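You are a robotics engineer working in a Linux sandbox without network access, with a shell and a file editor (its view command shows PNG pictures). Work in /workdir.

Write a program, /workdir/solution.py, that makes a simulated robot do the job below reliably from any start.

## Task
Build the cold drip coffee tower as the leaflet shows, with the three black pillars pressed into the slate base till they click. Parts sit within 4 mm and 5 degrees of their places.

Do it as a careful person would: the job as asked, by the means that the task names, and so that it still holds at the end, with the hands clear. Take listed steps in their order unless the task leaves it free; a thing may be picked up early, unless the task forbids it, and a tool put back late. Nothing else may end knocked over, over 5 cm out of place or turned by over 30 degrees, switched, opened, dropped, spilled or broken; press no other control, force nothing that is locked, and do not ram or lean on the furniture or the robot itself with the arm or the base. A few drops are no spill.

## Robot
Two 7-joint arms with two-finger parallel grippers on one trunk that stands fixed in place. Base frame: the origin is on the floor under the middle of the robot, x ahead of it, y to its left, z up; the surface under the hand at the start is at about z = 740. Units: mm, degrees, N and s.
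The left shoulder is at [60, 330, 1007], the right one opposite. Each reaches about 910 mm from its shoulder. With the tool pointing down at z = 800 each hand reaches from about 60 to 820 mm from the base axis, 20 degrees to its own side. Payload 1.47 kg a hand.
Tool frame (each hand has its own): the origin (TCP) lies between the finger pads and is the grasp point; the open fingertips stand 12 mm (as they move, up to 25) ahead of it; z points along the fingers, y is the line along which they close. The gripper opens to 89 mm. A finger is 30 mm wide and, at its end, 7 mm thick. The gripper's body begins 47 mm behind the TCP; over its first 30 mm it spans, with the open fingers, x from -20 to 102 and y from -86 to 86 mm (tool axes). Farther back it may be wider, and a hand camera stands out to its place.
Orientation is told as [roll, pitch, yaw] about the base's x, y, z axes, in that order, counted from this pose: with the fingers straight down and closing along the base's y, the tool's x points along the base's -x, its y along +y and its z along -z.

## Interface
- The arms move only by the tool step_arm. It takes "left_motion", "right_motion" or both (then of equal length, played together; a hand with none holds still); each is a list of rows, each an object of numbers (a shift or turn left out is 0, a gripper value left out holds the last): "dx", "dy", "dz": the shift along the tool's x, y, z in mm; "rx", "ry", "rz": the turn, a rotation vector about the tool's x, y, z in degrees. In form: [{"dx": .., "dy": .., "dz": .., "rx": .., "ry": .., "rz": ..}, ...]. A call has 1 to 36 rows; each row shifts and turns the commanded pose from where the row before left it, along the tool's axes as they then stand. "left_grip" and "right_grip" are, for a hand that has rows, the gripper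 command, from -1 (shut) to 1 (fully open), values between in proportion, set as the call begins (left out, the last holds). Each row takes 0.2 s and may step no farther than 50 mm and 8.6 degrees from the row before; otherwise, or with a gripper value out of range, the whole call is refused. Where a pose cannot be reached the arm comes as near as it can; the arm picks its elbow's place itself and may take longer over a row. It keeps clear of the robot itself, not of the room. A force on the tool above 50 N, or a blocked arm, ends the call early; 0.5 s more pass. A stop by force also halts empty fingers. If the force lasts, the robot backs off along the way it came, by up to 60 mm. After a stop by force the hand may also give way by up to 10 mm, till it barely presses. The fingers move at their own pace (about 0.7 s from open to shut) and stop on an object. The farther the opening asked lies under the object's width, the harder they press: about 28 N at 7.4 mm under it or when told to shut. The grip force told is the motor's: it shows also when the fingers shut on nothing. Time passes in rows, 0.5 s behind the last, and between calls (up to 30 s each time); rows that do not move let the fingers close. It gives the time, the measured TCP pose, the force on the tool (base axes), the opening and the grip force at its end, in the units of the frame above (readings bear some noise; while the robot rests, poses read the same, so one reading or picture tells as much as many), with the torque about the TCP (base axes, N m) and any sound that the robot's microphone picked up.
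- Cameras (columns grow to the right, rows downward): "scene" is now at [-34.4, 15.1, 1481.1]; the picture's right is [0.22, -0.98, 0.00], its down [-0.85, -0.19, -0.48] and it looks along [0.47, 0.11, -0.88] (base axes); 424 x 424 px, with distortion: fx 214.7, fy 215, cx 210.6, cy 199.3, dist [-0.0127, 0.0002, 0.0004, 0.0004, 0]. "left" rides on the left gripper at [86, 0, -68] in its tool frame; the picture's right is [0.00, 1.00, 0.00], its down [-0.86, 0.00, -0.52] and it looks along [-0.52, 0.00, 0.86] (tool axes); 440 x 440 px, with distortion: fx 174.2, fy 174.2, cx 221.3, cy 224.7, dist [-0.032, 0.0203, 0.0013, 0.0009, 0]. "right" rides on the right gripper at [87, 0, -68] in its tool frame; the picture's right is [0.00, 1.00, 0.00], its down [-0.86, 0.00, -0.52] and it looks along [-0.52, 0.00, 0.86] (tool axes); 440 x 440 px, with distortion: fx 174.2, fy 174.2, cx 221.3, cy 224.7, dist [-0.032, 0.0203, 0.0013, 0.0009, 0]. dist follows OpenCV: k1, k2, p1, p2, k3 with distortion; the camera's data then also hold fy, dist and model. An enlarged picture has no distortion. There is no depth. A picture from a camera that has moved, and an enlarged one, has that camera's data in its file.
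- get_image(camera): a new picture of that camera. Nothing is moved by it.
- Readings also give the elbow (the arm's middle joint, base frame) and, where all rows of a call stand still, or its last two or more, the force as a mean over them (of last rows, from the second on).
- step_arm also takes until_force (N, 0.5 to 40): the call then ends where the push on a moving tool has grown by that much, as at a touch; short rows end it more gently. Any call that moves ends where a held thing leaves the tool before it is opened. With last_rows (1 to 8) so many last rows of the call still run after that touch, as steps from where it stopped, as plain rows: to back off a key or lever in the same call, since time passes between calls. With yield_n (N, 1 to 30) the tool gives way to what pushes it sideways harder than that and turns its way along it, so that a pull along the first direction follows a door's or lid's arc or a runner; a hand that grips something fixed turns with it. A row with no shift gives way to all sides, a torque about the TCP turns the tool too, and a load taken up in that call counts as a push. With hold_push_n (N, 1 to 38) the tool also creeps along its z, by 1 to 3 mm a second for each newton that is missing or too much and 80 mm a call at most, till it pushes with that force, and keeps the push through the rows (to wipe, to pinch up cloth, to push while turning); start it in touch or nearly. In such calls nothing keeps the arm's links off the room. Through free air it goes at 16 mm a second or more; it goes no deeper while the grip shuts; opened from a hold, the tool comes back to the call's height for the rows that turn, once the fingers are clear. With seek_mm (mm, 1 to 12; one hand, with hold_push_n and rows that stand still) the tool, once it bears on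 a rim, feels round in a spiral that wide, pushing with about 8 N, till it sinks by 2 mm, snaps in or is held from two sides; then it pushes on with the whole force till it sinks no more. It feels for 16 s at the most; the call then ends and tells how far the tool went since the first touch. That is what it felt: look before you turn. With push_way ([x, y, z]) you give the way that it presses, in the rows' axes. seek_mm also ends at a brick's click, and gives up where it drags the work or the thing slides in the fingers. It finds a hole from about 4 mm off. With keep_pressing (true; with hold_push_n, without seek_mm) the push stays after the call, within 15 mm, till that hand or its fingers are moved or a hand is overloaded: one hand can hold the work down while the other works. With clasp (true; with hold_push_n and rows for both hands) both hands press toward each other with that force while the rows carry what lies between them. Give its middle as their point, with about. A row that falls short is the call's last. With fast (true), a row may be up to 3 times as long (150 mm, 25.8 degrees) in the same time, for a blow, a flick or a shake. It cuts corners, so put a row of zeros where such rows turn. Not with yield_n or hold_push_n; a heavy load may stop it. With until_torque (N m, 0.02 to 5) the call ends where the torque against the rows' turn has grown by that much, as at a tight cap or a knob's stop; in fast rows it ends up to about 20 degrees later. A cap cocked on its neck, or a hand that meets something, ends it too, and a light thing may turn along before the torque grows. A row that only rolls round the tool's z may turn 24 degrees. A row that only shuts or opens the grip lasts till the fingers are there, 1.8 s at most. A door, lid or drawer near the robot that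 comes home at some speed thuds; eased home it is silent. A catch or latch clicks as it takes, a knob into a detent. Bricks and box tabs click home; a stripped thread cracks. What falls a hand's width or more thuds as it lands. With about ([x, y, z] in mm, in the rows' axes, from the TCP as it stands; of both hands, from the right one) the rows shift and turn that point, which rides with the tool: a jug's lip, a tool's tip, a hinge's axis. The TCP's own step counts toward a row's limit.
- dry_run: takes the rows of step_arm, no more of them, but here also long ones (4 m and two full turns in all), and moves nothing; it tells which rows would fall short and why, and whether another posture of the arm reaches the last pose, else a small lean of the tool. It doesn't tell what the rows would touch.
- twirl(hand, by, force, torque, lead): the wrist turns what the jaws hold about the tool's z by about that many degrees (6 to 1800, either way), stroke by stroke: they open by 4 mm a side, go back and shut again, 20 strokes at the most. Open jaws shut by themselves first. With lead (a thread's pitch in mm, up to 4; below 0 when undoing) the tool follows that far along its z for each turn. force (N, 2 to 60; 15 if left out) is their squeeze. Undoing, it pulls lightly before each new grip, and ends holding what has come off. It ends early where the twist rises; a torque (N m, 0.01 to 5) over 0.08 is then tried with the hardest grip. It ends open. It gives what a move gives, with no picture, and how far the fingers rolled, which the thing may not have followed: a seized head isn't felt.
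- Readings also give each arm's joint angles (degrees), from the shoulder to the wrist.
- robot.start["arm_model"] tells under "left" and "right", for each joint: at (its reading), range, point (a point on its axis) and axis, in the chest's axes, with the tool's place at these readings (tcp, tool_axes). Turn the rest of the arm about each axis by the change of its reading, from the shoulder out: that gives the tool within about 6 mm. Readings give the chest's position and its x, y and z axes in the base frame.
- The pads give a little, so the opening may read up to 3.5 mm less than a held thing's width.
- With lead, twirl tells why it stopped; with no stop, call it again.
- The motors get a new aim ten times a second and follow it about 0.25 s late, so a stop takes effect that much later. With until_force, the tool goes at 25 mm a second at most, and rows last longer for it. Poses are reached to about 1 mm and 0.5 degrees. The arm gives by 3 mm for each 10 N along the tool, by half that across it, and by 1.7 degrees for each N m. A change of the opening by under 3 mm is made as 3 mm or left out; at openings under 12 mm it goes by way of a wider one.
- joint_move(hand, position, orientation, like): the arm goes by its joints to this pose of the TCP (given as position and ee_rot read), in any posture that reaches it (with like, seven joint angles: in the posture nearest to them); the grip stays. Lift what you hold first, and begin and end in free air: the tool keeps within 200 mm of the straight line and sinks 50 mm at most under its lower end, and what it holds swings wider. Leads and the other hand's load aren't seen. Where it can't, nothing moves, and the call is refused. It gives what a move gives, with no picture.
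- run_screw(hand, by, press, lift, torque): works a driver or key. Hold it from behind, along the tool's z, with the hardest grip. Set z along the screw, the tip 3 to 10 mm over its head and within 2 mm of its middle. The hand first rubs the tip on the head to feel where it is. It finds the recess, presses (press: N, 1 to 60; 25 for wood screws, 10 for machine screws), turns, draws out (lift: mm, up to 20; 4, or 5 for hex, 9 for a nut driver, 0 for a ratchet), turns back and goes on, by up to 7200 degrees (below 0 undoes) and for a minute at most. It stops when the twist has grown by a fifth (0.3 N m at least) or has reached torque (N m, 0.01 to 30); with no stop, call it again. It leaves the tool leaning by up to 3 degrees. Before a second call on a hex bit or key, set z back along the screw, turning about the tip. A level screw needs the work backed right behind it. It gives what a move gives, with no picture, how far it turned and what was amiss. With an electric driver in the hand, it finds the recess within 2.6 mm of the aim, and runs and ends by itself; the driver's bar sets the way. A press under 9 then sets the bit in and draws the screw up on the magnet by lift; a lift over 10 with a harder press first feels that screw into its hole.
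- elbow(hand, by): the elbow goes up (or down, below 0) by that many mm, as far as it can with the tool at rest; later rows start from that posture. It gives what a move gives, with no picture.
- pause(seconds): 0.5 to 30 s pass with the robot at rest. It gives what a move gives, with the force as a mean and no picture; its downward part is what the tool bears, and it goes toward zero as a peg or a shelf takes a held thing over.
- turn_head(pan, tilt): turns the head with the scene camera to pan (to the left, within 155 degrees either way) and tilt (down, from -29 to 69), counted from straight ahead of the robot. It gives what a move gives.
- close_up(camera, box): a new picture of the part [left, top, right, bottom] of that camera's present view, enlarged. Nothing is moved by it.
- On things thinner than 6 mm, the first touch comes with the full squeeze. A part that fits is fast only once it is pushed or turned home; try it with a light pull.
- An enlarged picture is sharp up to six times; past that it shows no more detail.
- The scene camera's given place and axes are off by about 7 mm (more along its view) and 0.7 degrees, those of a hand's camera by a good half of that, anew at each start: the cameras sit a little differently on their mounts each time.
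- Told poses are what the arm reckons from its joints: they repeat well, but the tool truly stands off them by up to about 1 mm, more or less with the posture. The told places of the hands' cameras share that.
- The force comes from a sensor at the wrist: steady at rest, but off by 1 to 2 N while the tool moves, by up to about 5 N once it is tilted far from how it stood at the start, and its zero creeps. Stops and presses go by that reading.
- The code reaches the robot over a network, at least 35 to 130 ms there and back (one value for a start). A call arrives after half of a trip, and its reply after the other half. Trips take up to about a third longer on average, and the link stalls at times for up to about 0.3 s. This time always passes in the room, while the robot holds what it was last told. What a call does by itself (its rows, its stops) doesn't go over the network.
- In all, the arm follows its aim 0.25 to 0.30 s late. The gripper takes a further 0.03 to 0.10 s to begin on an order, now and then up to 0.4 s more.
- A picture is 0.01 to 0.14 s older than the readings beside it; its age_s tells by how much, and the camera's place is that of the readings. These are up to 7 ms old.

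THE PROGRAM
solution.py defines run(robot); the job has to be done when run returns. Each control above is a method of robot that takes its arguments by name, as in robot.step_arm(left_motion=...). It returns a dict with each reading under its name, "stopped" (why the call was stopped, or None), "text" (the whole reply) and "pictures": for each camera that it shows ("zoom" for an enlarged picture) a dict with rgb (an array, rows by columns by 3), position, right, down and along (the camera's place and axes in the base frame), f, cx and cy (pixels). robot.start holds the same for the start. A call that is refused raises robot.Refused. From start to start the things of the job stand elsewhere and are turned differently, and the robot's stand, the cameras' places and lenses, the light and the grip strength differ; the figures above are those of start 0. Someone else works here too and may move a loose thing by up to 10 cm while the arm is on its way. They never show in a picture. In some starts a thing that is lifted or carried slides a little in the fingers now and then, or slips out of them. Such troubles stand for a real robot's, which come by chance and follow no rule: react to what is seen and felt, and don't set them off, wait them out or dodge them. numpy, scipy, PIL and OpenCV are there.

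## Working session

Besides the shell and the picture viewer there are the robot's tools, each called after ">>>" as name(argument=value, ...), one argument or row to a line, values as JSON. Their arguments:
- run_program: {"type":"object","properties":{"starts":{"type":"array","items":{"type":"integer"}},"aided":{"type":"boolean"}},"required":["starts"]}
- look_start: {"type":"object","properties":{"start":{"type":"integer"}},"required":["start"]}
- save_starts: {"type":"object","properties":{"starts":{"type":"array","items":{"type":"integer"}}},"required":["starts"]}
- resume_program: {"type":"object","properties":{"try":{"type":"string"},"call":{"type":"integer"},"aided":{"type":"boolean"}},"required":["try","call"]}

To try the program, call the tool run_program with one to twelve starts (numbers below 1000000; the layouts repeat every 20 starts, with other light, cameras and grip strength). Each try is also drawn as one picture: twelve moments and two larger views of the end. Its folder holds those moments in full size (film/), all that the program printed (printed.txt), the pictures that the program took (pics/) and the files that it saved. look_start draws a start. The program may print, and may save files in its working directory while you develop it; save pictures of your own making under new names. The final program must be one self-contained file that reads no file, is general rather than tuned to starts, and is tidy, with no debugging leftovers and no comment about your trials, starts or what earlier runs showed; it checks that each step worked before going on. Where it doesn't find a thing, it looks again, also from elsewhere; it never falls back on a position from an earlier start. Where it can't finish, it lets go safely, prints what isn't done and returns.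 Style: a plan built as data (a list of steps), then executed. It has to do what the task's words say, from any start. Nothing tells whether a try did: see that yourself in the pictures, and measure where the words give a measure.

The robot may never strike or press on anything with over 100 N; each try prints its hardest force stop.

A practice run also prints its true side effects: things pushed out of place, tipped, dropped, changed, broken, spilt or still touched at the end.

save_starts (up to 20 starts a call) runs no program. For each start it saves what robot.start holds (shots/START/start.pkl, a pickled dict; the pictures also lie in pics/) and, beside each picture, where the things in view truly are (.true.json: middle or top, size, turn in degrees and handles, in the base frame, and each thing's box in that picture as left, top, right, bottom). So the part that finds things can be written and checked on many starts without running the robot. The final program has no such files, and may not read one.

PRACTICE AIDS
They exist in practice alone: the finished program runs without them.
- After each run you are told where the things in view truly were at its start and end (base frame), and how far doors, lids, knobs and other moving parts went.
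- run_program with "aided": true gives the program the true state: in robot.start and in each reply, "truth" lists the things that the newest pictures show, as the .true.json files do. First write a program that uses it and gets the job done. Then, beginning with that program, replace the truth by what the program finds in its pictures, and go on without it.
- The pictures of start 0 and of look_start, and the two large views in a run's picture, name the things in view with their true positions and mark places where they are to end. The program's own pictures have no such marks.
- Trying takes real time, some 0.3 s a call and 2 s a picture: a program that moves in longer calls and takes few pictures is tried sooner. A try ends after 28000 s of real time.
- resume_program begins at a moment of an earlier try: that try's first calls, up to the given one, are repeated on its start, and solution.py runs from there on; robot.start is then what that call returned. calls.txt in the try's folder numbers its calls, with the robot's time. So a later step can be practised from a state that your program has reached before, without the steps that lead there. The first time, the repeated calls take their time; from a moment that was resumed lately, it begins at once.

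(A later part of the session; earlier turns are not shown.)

```bash
cd /workdir && cat src/g_build.py src/h_plan.py
```

```text
# ---------------------------------------------------------------- getting about

MARGIN = 18.0


class Mover:
    """Takes the hands about without touching anything, and to where their cameras see what is wanted."""

    def __init__(self, robot):
        self.arms = [Arm(robot, "left"), Arm(robot, "right")]
        self.scene = Scene()

    def other(self, arm):
        return self.arms[1 - self.arms.index(arm)]

    def arms_for(self, point):
        """Both arms, first the one on whose side of the base the point lies."""
        return sorted(self.arms, key=lambda arm: arm.inward * (point[1] - self.scene.base.pose[1, 3]))

    def lifts(self, arm, poses):
        """How far each pose has to rise for the hand and its load to be clear of everything."""
        return lift_needed(apply(poses, arm.skin()), self.scene.besides(arm.load), MARGIN)

    def above(self, arm, pose):
        return raised(pose, self.lifts(arm, pose[None])[0])

    def travel(self, arm, goal):
        """Goes over whatever lies between, and ends as near over the goal as is clear."""
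        goal = self.above(arm, goal)
        way = arm.straight_way(goal)
        heights = way[:, 2, 3] + self.lifts(arm, way)
        index = np.arange(len(way))
        slopes = np.linspace(-16, 16, 33)[:, None, None]
        way[:, 2, 3] = (heights + slopes * (index[:, None] - index)).max(2).min(0)
        if distance(way[0], arm.aim) > 3:
            arm.go(way[0], pace=15)
        arm.go(*way[1:], pace=22 if arm.load else 30)
        if distance(way[-1], goal) > 3:
            arm.go(goal, pace=15)

    def park(self, arm):
        """Takes an arm out of the other's way, over the near outer corner of the board on its side."""
        pose = arm.facing_out(self.scene.board_of(arm).point(340) - (140, arm.inward * 130, 0), 5)
        if distance(arm.aim, pose) > 5:
            self.travel(arm, pose)
            if abs(arm.joints[2]) > 12:
                arm.swing_to(pose)

    def stand_off(self, arm, point, away, twist):
        """Takes the hand to where its camera has the point in the free part of its picture, if it can get there."""
        seen_at = apply(arm.camera.mount, away * unit(np.array([0, -0.25, 1])))
        poses = np.array([arm.facing_out(point, lean) @ turn(z=twist * arm.inward) @ shift(*-seen_at)
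                          for lean in range(0, 50, 5)])
        poses[:, 2, 3] += self.lifts(arm, poses)
        rays = unit(point - apply(poses, arm.camera.mount[:3, 3]))
        costs = arm.postures(poses)[2] + 25 * length(rays[:, :2]) ** 2
        if np.isinf(costs.min()):
            return False
        self.park(self.other(arm))
        self.travel(arm, poses[costs.argmin()])
        return True

    def views(self, arm, point, outline, standpoints):
        """Pictures of what lies inside an outline, for each distance and twist of the hand."""
        return [arm.camera.look(outline) for away, twist in standpoints if self.stand_off(arm, point, away, twist)]

    def overview(self, ahead, inward):
        """A wide picture from each hand, high over the table."""
        for arm in self.arms:
            arm.go(raised(arm.aim, max(TABLE + 370 - arm.aim[2, 3], 1)))
        for arm in self.arms[::-1]:
            arm.swing_to(arm.facing_out(arm.shoulder * (1, 1, 0) + (ahead, arm.inward * inward, TABLE + 370), 25))
        return [arm.camera.look_at(self.scene.table) for arm in self.arms]

    def survey(self, ahead, inward, twist):
        """Finds everything on the table, and how the cameras sit on the hands."""
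        scene = self.scene
        scene.find_furniture(self.overview(ahead, inward))
        for arm in self.arms:
            self.park(arm)
        for arm in self.arms[::-1]:
            board, base = scene.board_of(arm), scene.base
            outline = apply(board.pose, BOARD.outline(60, 1, inset=-30)[0])
            kit = self.views(arm, board.point(30), outline, ((440, twist), (400, twist + 70)))
            outline = apply(base.pose, BASE.solids[0].outline(12, 1, inset=-15)[0])
            scene.calibrate(self.views(arm, base.point(24), outline, ((260, 100), (330, 0), (200, 0), (260, -100))))
            scene.find_kit(board, kit)

    def look_round(self):
        for standpoint in ((400, 0, 0), (320, 100, -40), (470, 60, 35)):
            try:
                return self.survey(*standpoint)
            except Failure as failure:
                print(f"Looking again: {failure}.")
                trouble = failure
        raise trouble

    def scan(self, thing, centre, span, away, twist):
        """Looks round a point from two sides for where a thing may be."""
        outline = centre + circle(0, span + max(thing.kind.radius, thing.kind.height / 2)).outline(0, 1)[0]
        views = self.views(self.arms_for(centre)[0], centre, outline, ((away, twist), (away - 30, twist + 80)))
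        return self.scene.sightings(thing, views, centre, span) if views else []

    def look_for(self, thing):
        """Looks round a thing's last place, then farther off, and each time closely where it seems to be."""
        last = np.array([*thing.middle[:2], TABLE + 30])
        for (x, y), twist in product(((0, 0), (0, 220), (0, -220), (180, 0), (-180, 0)), (-30, -80)):
            sightings = self.scan(thing, last + (x, y, 0), 130, 380, twist)
            places = [Thing(thing.kind, match.pose).middle for match in sightings]
            for place in places[:1] + [place for place in places[1:3] if length(place - places[0]) > 40][:1]:
                for match in self.scan(thing, place, 36, 240, twist)[:1]:
                    if match.share > SURE and match.share + match.colour / 2 > 0.62:
                        thing.pose = match.pose
                        return self.scene.bring_to_rest(thing)
        raise Gone(f"the {thing.kind.name} is nowhere to be seen")


# ---------------------------------------------------------------- building

LEANS = (0, 12, 22, 32, 42)
SPINS = range(0, 360, 10)
SIDE_GRASPS = (*product((-120, -105, -90, -75, 90, 105, 120), (0, 12)), (-60, 15), (75, 15))
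MAKESHIFTS = (*product((-120, -105, -90, -75, -60, 60, 75, 90, 105, 120), (14,)), (-90, 2), (90, 2))
SIDE_STEPS = ((0, 0), (1.8, 0), (-0.9, 1.6), (-0.9, -1.6))
PLAY = 0.7
MOST_FAILURES = 7


class Builder(Mover):
    """Carries out steps. `lost` holds the things that have to be looked for, `begun` the part last reached for."""

    def __init__(self, robot):
        super().__init__(robot)
        self.refused, self.chance = robot.Refused, np.random.default_rng(0)
        self.tower, self.lost, self.begun, self.failures = self.scene.tower, [], None, 0

    def carriers(self, step):
        return [self.tower[below] for below in step.onto] or [self.scene.base]

    def seat(self, step):
        """The pose that the step's part is to have, from the places at which it meets its carriers.
        It uses some of the fit's play to come nearer to its spot on the base, so that errors do not add up."""
        points = np.array([apply(carrier.pose @ shift(z=step.depth), step.seat) for carrier in self.carriers(step)])
        pose = shift(*points.mean(0) - (0, 0, step.depth))
        if len(points) > 1:
            spots, found = np.array(PILLAR_SPOTS) @ (1, 1j), points[:, :2] @ (1, 1j)
            yaw = np.angle(np.vdot(spots - spots.mean(), found - found.mean()), deg=True)
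            pose = pose @ turn(z=yaw) @ shift(-spots.mean().real, -spots.mean().imag)
        off = (apply(self.scene.base.pose, (*step.spot, 24)) - pose[:3, 3])[:2]
        return shift(*unit(off) * min(length(off) / 3, PLAY)) @ pose

    def misplacement(self, step, thing):
        """How far the part is from its seat at its foot, at its top, or at a pillar's hole."""
        points = [(0, 0, 0), (0, 0, thing.kind.height)] if thing.kind.round else [(*spot, 0) for spot in PILLAR_SPOTS]
        return length(apply(thing.pose, points) - apply(self.seat(step), points)).max()

    def confirm(self, arm, things):
        """Measures the things from where the hand is; those that are not there count as lost."""
        missing = self.scene.measure(arm, things)
        if any(thing in self.tower.values() for thing in missing):
            self.lost.append(self.scene.base)
        fast = [thing for step, thing in self.tower.items() if step.click]
        self.lost += [thing for thing in missing if thing not in fast]
        if missing:
            raise Failure(f"the {missing[0].kind.name} is not where it was")

    # -- choosing a grasp

    def costs(self, arm, thing, poses, grasps, left_out=()):
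        """How awkward it is to have the hand at the part, and to come down to it, for each pose and grasp.
        After failures chance plays a part, so that the same thing is not tried over and over."""
        tools, opening = poses @ grasps, jaw_opening(thing.kind, grasps[0])
        points, body = apply(tools, hand_skin(opening)), apply(tools @ inverse(grasps), thing.kind.skin)
        room = clearance(points, self.scene.besides(thing, *left_out), 20)
        hovers = tools.copy()
        both = np.concatenate([points, body - (0, 0, SLIDE)], 1)
        hovers[:, 2, 3] += np.maximum(lift_needed(both, self.scene.besides(thing), MARGIN), 60)
        strain = np.maximum(arm.postures(tools)[2], arm.postures(hovers)[2])
        costs = strain + ((20 - room) / 5) ** 2 + self.failures * self.chance.random(len(tools))
        drift = np.abs(tools[:, 2, 1]) * (body[..., 2].max(1) - points[..., 2].min(1))
        between_fingers = drift < (opening - jaw_width(thing.kind, grasps[0])) / 2 - 3
        return np.where((room > 0) & between_fingers & (tools[:, 2, 2] < -0.6), costs, np.inf)

    def best_spin(self, arm, step, thing, grasp):
        """The cost of the easiest way that the part may be turned in its seat, and that turn."""
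        turns = np.array([turn(z=spin) for spin in (SPINS if thing.kind.round else (0,))])
        costs = self.costs(arm, thing, self.seat(step) @ turns, grasp[None], self.carriers(step))
        return costs.min(), turns[costs.argmin()]

    def placing_cost(self, arm, step, thing, grasp):
        return self.best_spin(arm, step, thing, grasp)[0] + ((180 - tilt(grasp)) / 16) ** 2

    def grasps(self, arm, step, thing):
        """Ways to take the part, with their costs. One that has fallen over is taken from the side."""
        kind = thing.kind
        for lean, spins, higher in product(LEANS, [SPINS] if kind.round else [(0,), (180,)], (0, 0.28)):
            grasps = np.array([grasp_pose(kind, spin, lean, higher * kind.overlap) for spin in spins])
            costs = self.costs(arm, thing, thing.pose, grasps) + 100 * higher
            if np.isfinite(costs.min()):
                yield costs.min() + self.placing_cost(arm, step, thing, grasps[costs.argmin()]), grasps[costs.argmin()]
        for lean, lower in SIDE_GRASPS if thing.fallen else ():
            cost, grasp = self.best_side_grasp(arm, thing, lean, max(kind.grip[2] - 23 - lower, 2), 14)
            yield cost + lower / 4, grasp

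    def makeshifts(self, arm, step, thing):
        """Ways to get some hold of a fallen part: anywhere along its body, and if need be by the very fingertips."""
        if not thing.fallen:
            return
        body = [solid for solid in step.kind.solids if solid.radius > step.kind.radius - 1]
        heights = np.linspace(body[0].low + 4, body[-1].high - 4, 6)
        for (lean, reach), height in product(MAKESHIFTS, heights):
            cost, grasp = self.best_side_grasp(arm, thing, lean, height, reach)
            yield cost + (14 - reach) / 2 + abs(height - heights.mean()) / 10, grasp

    def best_side_grasp(self, arm, thing, lean, height, reach):
        downward = bearing(-np.sign(lean) * thing.pose[2, :3])
        grasps = np.array([side_grasp(thing.kind, downward + roll, lean, height, reach) for roll in range(-18, 19, 3)])
        costs = self.costs(arm, thing, thing.pose, grasps) + 10 * (1 + (thing.pose @ grasps)[:, 2, 2])
        return costs.min() + ((abs(lean) - 90) / 15) ** 2, grasps[costs.argmin()]

    def choose(self, step):
        """The part, arm and grasp with which the step is easiest. A part that has been begun with goes first."""
        loose = [part for part in self.scene.parts if part.kind is step.kind and part not in self.tower.values()]
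        for ways in (self.grasps, self.makeshifts):
            options = []
            for thing in loose:
                for arm in self.arms_for(thing.middle):
                    found = [(cost + 100 * (thing is not self.begun), thing, arm, grasp)
                             for cost, grasp in ways(arm, step, thing) if np.isfinite(cost)]
                    options += found
                    if found:
                        break
            if options:
                return min(options, key=lambda option: option[0])[1:]
        self.lost += loose[:1]
        raise Failure(f"no hand can bring the {step.kind.name} to its place")

    # -- taking

    def hover(self, arm, thing, grasp, pose):
        opening = jaw_opening(thing.kind, grasp)
        if abs(arm.opening - opening) > 2:
            arm.grip(opening)
        self.travel(arm, pose)

    def close_on(self, arm, thing, grasp, start=None):
        """Goes to a part from a start, or else from straight above, and shuts the fingers."""
        tool, opening = thing.pose @ grasp, arm.opening
        arm.go(raised(tool, arm.gap(tool)) if start is None else start, pace=8)
        arm.go(tool, pace=5, until_force=6)
        arm.settle(tool, (0, 0, 15))
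        off = inverse(arm.pose) @ tool
        arm.grip(0)
        if abs(arm.opening - jaw_width(thing.kind, grasp)) > 4:
            arm.grip(opening)
            raise Failure(f"the fingers missed the {thing.kind.name}")
        arm.load, arm.hold = thing, shift(off[0, 3], 0, off[2, 3]) @ inverse(grasp)
        arm.gripped, arm.source = arm.opening, arm.pose

    def fetch(self, step):
        """Picks up a part for the step, and returns the arm that holds it."""
        thing, arm, grasp = self.choose(step)
        self.begun = thing
        self.park(self.other(arm))
        tops = [carrier.point(carrier.kind.height) for carrier in self.carriers(step)]
        if len(tops) > 1 and self.stand_off(arm, np.mean(tops, 0), 210, 0):
            self.confirm(arm, self.carriers(step))
        self.hover(arm, thing, grasp, raised(thing.pose @ grasp, 50))
        self.confirm(arm, [thing])
        self.scene.bring_to_rest(thing)
        try:
            self.close_on(arm, thing, grasp)
        except Failure:
            self.lost.append(thing)
            raise
        arm.go(raised(arm.aim, 28), pace=4, until_force=10)
        height = thing.middle[2]
        self.scene.measure_load(arm)
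        if height - thing.middle[2] > 3 + thing.kind.overlap / 8:
            self.set_down(arm)
            raise Failure(f"the {thing.kind.name} has slid in the fingers")
        return arm

    def meeting(self, giver, step):
        """Where a hand best holds out its load, with the top toward the other hand, and that hand's grasp."""
        taker, thing, given = self.other(giver), giver.load, inverse(giver.hold)
        lean = min(LEANS, key=lambda lean: self.placing_cost(taker, step, thing, grasp_pose(thing.kind, 0, lean)))
        grasps = np.array([grasp_pose(thing.kind, spin, lean) for spin in SPINS[::3]])
        room = np.minimum(room_between_hands(thing.kind, given, grasps), 8)
        slanted = np.array([shift(380, 0, TABLE + 350) @ turn(x=slant * taker.inward) for slant in (20, 35, 50, 65)])
        poses = turned(slanted, SPINS[::2])
        costs = np.where(room > 1, (8 - room) ** 2, np.inf)
        for arm, tools in ((giver, poses[:, None] @ given), (taker, poses[:, None] @ grasps)):
            strain = arm.postures(tools.reshape(-1, 4, 4))[2].reshape(len(poses), -1)
            costs = costs + np.where(tools[..., 1, 2] * arm.inward > 0.3, strain, np.inf)
        if np.isinf(costs.min()):
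            self.lay_aside(giver)
            raise Failure(f"the {thing.kind.name} has to be taken another way")
        pose, grasp = np.unravel_index(costs.argmin(), costs.shape)
        return poses[pose] @ given, grasps[grasp]

    def hand_over(self, giver, step):
        """Passes a part that is held from the side to the other hand, which takes it from its top."""
        taker, thing = self.other(giver), giver.load
        offer, grasp = self.meeting(giver, step)
        self.park(taker)
        self.travel(giver, shift(*offer[:3, 3]) @ tool_turn(heading_of(offer), 0))
        self.travel(giver, offer)
        self.scene.measure_load(giver)
        start = thing.pose @ raised(grasp, thing.kind.overlap + 20)
        self.hover(taker, thing, grasp, start)
        self.close_on(taker, thing, grasp, start)
        taker.source = taker.facing_out(raised(giver.source, thing.kind.grip[2])[:3, 3], 180 - tilt(grasp))
        giver.release()
        giver.go(giver.aim @ shift(z=-100), pace=10)
        return taker

    # -- placing

    def put(self, arm, step):
        """Carries the load to its seat, looks at both, and sets it in."""
        self.park(self.other(arm))
        cost, spin = self.best_spin(arm, step, arm.load, inverse(arm.hold))
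        if np.isinf(cost):
            self.put_back(arm)
            raise Failure(f"the {step.name} cannot be brought to its place as it is held")

        def seated():
            return self.seat(step) @ spin @ inverse(arm.hold)

        aside = shift(*-50 * unit(seated()[:3, 0] * (1, 1, 0)))
        self.travel(arm, aside @ raised(seated(), step.depth + 30))
        self.confirm(arm, self.carriers(step))
        self.scene.measure_load(arm)
        self.travel(arm, seated())
        for x, y in SIDE_STEPS:
            over = shift(x, y, step.depth + 3) @ seated()
            arm.go(over, pace=5, until_force=6)
            arm.settle(over, arm.foot)
            if (self.press_home if step.click else self.lower)(arm, seated()):
                return
            arm.go(raised(arm.aim, over[2, 3] + 3 - arm.aim[2, 3]), pace=4)
            self.scene.measure_load(arm)
        raise Failure(f"the {step.name} does not go into its place")

    def lower(self, arm, seated):
        """Goes down till the load bears, and leans on it a little. Tells whether it has gone in."""
        while True:
            arm.move(raised(arm.aim, -arm.gap(seated) - 4), pace=1.2, until_force=3.5)
            touch = arm.gap(seated)
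            if touch > 2.5:
                arm.move(raised(arm.aim, -3), pace=1.5)
            if arm.gap(seated) <= 2.5 or arm.gap(seated) > touch - 1.5:
                return arm.gap(seated) <= 2.5

    def press_home(self, arm, seated):
        """Finds the hole under the load, and presses it in. Tells whether it has clicked."""
        arm.clicked, free = False, arm.force[2]
        arm.move(raised(arm.aim, -arm.gap(seated)), pace=1.2, until_force=3.5)
        arm.push(seated, free + 8)
        if arm.gap(seated) > 9:
            arm.move(arm.pose, pace=6)
            arm.seek()
        if arm.gap(seated) < 9.5:
            arm.push(seated, free + 45)
        arm.move(raised(arm.pose, -1), pace=6)
        return arm.clicked

    def let_go(self, arm, carriers=()):
        """Opens the fingers, just high enough for them to clear the load's carriers, and backs off."""
        opened = hand_skin(jaw_opening(arm.load.kind, arm.hold))
        rise = lift_needed(apply(arm.pose[None], opened), carriers, 2)[0]
        thing, resting = arm.load, arm.load.pose
        if rise > 0:
            arm.go(raised(arm.aim, rise), pace=3)
        arm.release()
        thing.pose = resting
        arm.go(self.above(arm, raised(arm.aim, 30)), pace=6)

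    def set_down(self, arm):
        """Lowers the load from over the place that it was taken from, and lets go."""
        arm.move(raised(arm.source, -30), pace=3, until_force=4)
        self.let_go(arm)

    def put_back(self, arm):
        self.travel(arm, arm.source)
        self.set_down(arm)

    def lay_aside(self, arm):
        """Sets the load down as it lay, but on a spot with more room round it, well within the table's edge."""
        scene, thing, grasp = self.scene, arm.load, inverse(arm.hold)
        places = grid(shift(*scene.base.pose[:2, 3]), (200, 200), 25)
        places[:, 2, 3] = scene.ground(places[:, :3, 3], thing)
        places = places[(places[:, 2, 3] < TABLE + 10) & (places[:, 0, 3] > scene.board_of(arm).pose[0, 3] - 100)]
        lay = arm.source @ arm.hold
        skin = apply(lay, thing.kind.skin)
        poses = turned(places, SPINS[::3]) @ shift(*-skin.mean(0)[:2], -skin[:, 2].min()) @ lay
        crowding = sum(30 - 30 * clearance(apply(raised(poses, up), thing.kind.skin), scene.besides(thing), up) / up
                       for up in (15.0, 40.0, 100.0))
        best = np.argsort(crowding + arm.postures(poses @ grasp)[2])[:150]
        costs = crowding[best] + self.costs(arm, thing, poses[best], grasp[None])
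        if np.isfinite(costs.min()):
            arm.source = poses[best[costs.argmin()]] @ grasp
        self.put_back(arm)
        self.lost.append(thing)

    def straighten(self, arm, step, pillar):
        """A pillar can click in askew; then it is taken again and set upright."""
        grasp = inverse(arm.hold)
        for _ in range(3):
            self.confirm(arm, [self.scene.base])
            self.confirm(arm, [pillar])
            if self.misplacement(step, pillar) < 2:
                return
            self.close_on(arm, pillar, grasp)
            wanted = self.seat(step) @ turn(z=bearing(pillar.pose[:3, 0])) @ inverse(arm.hold)
            wanted = raised(wanted, arm.gap(wanted))
            arm.move(wanted, pace=1)
            arm.move(arm.correction(wanted), pace=1)
            self.let_go(arm)

    # -- one step after the other

    def carry_out(self, step):
        arm = next((arm for arm in self.arms if arm.load), None)
        if arm and arm.load.kind is not step.kind:
            return self.put_back(arm)
        arm = arm or self.fetch(step)
        if is_sideways(arm.hold):
            arm = self.hand_over(arm, step)
        thing = arm.load
        self.put(arm, step)
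        if step.click:
            self.tower[step] = thing
        self.let_go(arm, self.carriers(step))
        if step.click:
            return self.straighten(arm, step, thing)
        self.confirm(arm, [thing])
        if self.misplacement(step, thing) > 4:
            raise Failure(f"the {step.name} does not sit right")
        self.tower[step] = thing

    def back_off(self):
        """Lets go of the tower and takes the hands up. A load that has left the fingers counts as lost."""
        for arm in self.arms:
            arm.rest()
            if arm.load in self.tower.values():
                arm.release()
            elif arm.load and arm.opening < 5:
                self.lost.append(arm.load)
                arm.release()
            elif arm.load:
                self.scene.measure_load(arm)
            lift = self.lifts(arm, arm.aim[None])[0]
            if lift > 2:
                arm.go(raised(arm.aim, lift), pace=5, until_force=10)

    def find_lost(self):
        """Looks for the lost things. The tower goes with its base; a part that has left the tower is put in anew."""
        while self.lost:
            thing, before = self.lost[0], self.lost[0].pose
            self.look_for(thing)
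            self.lost.pop(0)
            if thing is self.scene.base:
                for part in self.tower.values():
                    part.pose = thing.pose @ inverse(before) @ part.pose
            elif distance(thing.pose, before) > 10:
                for step in [step for step, part in self.tower.items() if part is thing]:
                    del self.tower[step]

    def undone(self, plan):
        return [step for step in plan if step not in self.tower]

    def build(self, plan):
        """Carries out the first step that is not done, till none is left or one has failed too often."""
        most_done = 0
        while self.undone(plan):
            try:
                if self.failures:
                    self.back_off()
                    self.find_lost()
                self.carry_out(self.undone(plan)[0])
                if len(self.tower) > most_done:
                    most_done, self.failures = len(self.tower), 0
            except (Failure, self.refused) as failure:
                self.failures += 1
                if self.failures > MOST_FAILURES or isinstance(failure, Gone):
                    raise
                print(f"Trying again: {failure}.")

    def withdraw(self):
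        """Sets down whatever is still held, and takes both hands away."""
        self.back_off()
        for arm in sorted(self.arms, key=lambda arm: not arm.load):
            if arm.load:
                self.put_back(arm)
            self.park(arm)
# ---------------------------------------------------------------- the plan, in the leaflet's order

@dataclass(frozen=True, eq=False)
class Step:
    """A part goes `depth` deep into its `seat`, given in the frame of the parts that it goes `onto`, or of the base."""
    name: str
    kind: Kind
    onto: tuple
    seat: tuple
    depth: float
    click: bool = False

    @property
    def spot(self):
        """Where the part belongs on the base, seen from above."""
        return self.onto[0].spot if len(self.onto) == 1 else self.seat[:2]


ORDINALS = ("first", "second", "third")
PLAN = [
    Step("beaker", BEAKER, (), (0, 0, 24), 6),
    *(black := [Step(f"{ordinal} black pillar", BLACK_PILLAR, (), (*spot, 12), 12, click=True)
                for ordinal, spot in zip(ORDINALS, PILLAR_SPOTS)]),
    lower_deck := Step("lower deck", DECK, black, (0, 0, 107), 23),
    cup := Step("grounds cup", CUP, [lower_deck], (0, 0, -12), 22),
    Step("drip screen", SCREEN, [cup], (0, 0, 50), 17),
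    *(brass := [Step(f"{ordinal} brass pillar", BRASS_PILLAR, [below], (0, 0, 117), 13)
                for ordinal, below in zip(ORDINALS, black)]),
    upper_deck := Step("upper deck", DECK, brass, (0, 0, 85), 14),
    tank := Step("water tank", TANK, [upper_deck], (0, 0, -24), 9),
    Step("lid", LID, [tank], (0, 0, 89), 7),
]


def run(robot):
    builder = Builder(robot)
    try:
        builder.look_round()
        builder.build(PLAN)
    except (Failure, robot.Refused) as failure:
        print(f"Gave up: {failure}. Not done: {', '.join(step.name for step in builder.undone(PLAN))}.")
    try:
        if builder.scene.base:
            builder.withdraw()
    except (Failure, robot.Refused) as failure:
        print(f"The hands could not be taken clear: {failure}.")
```

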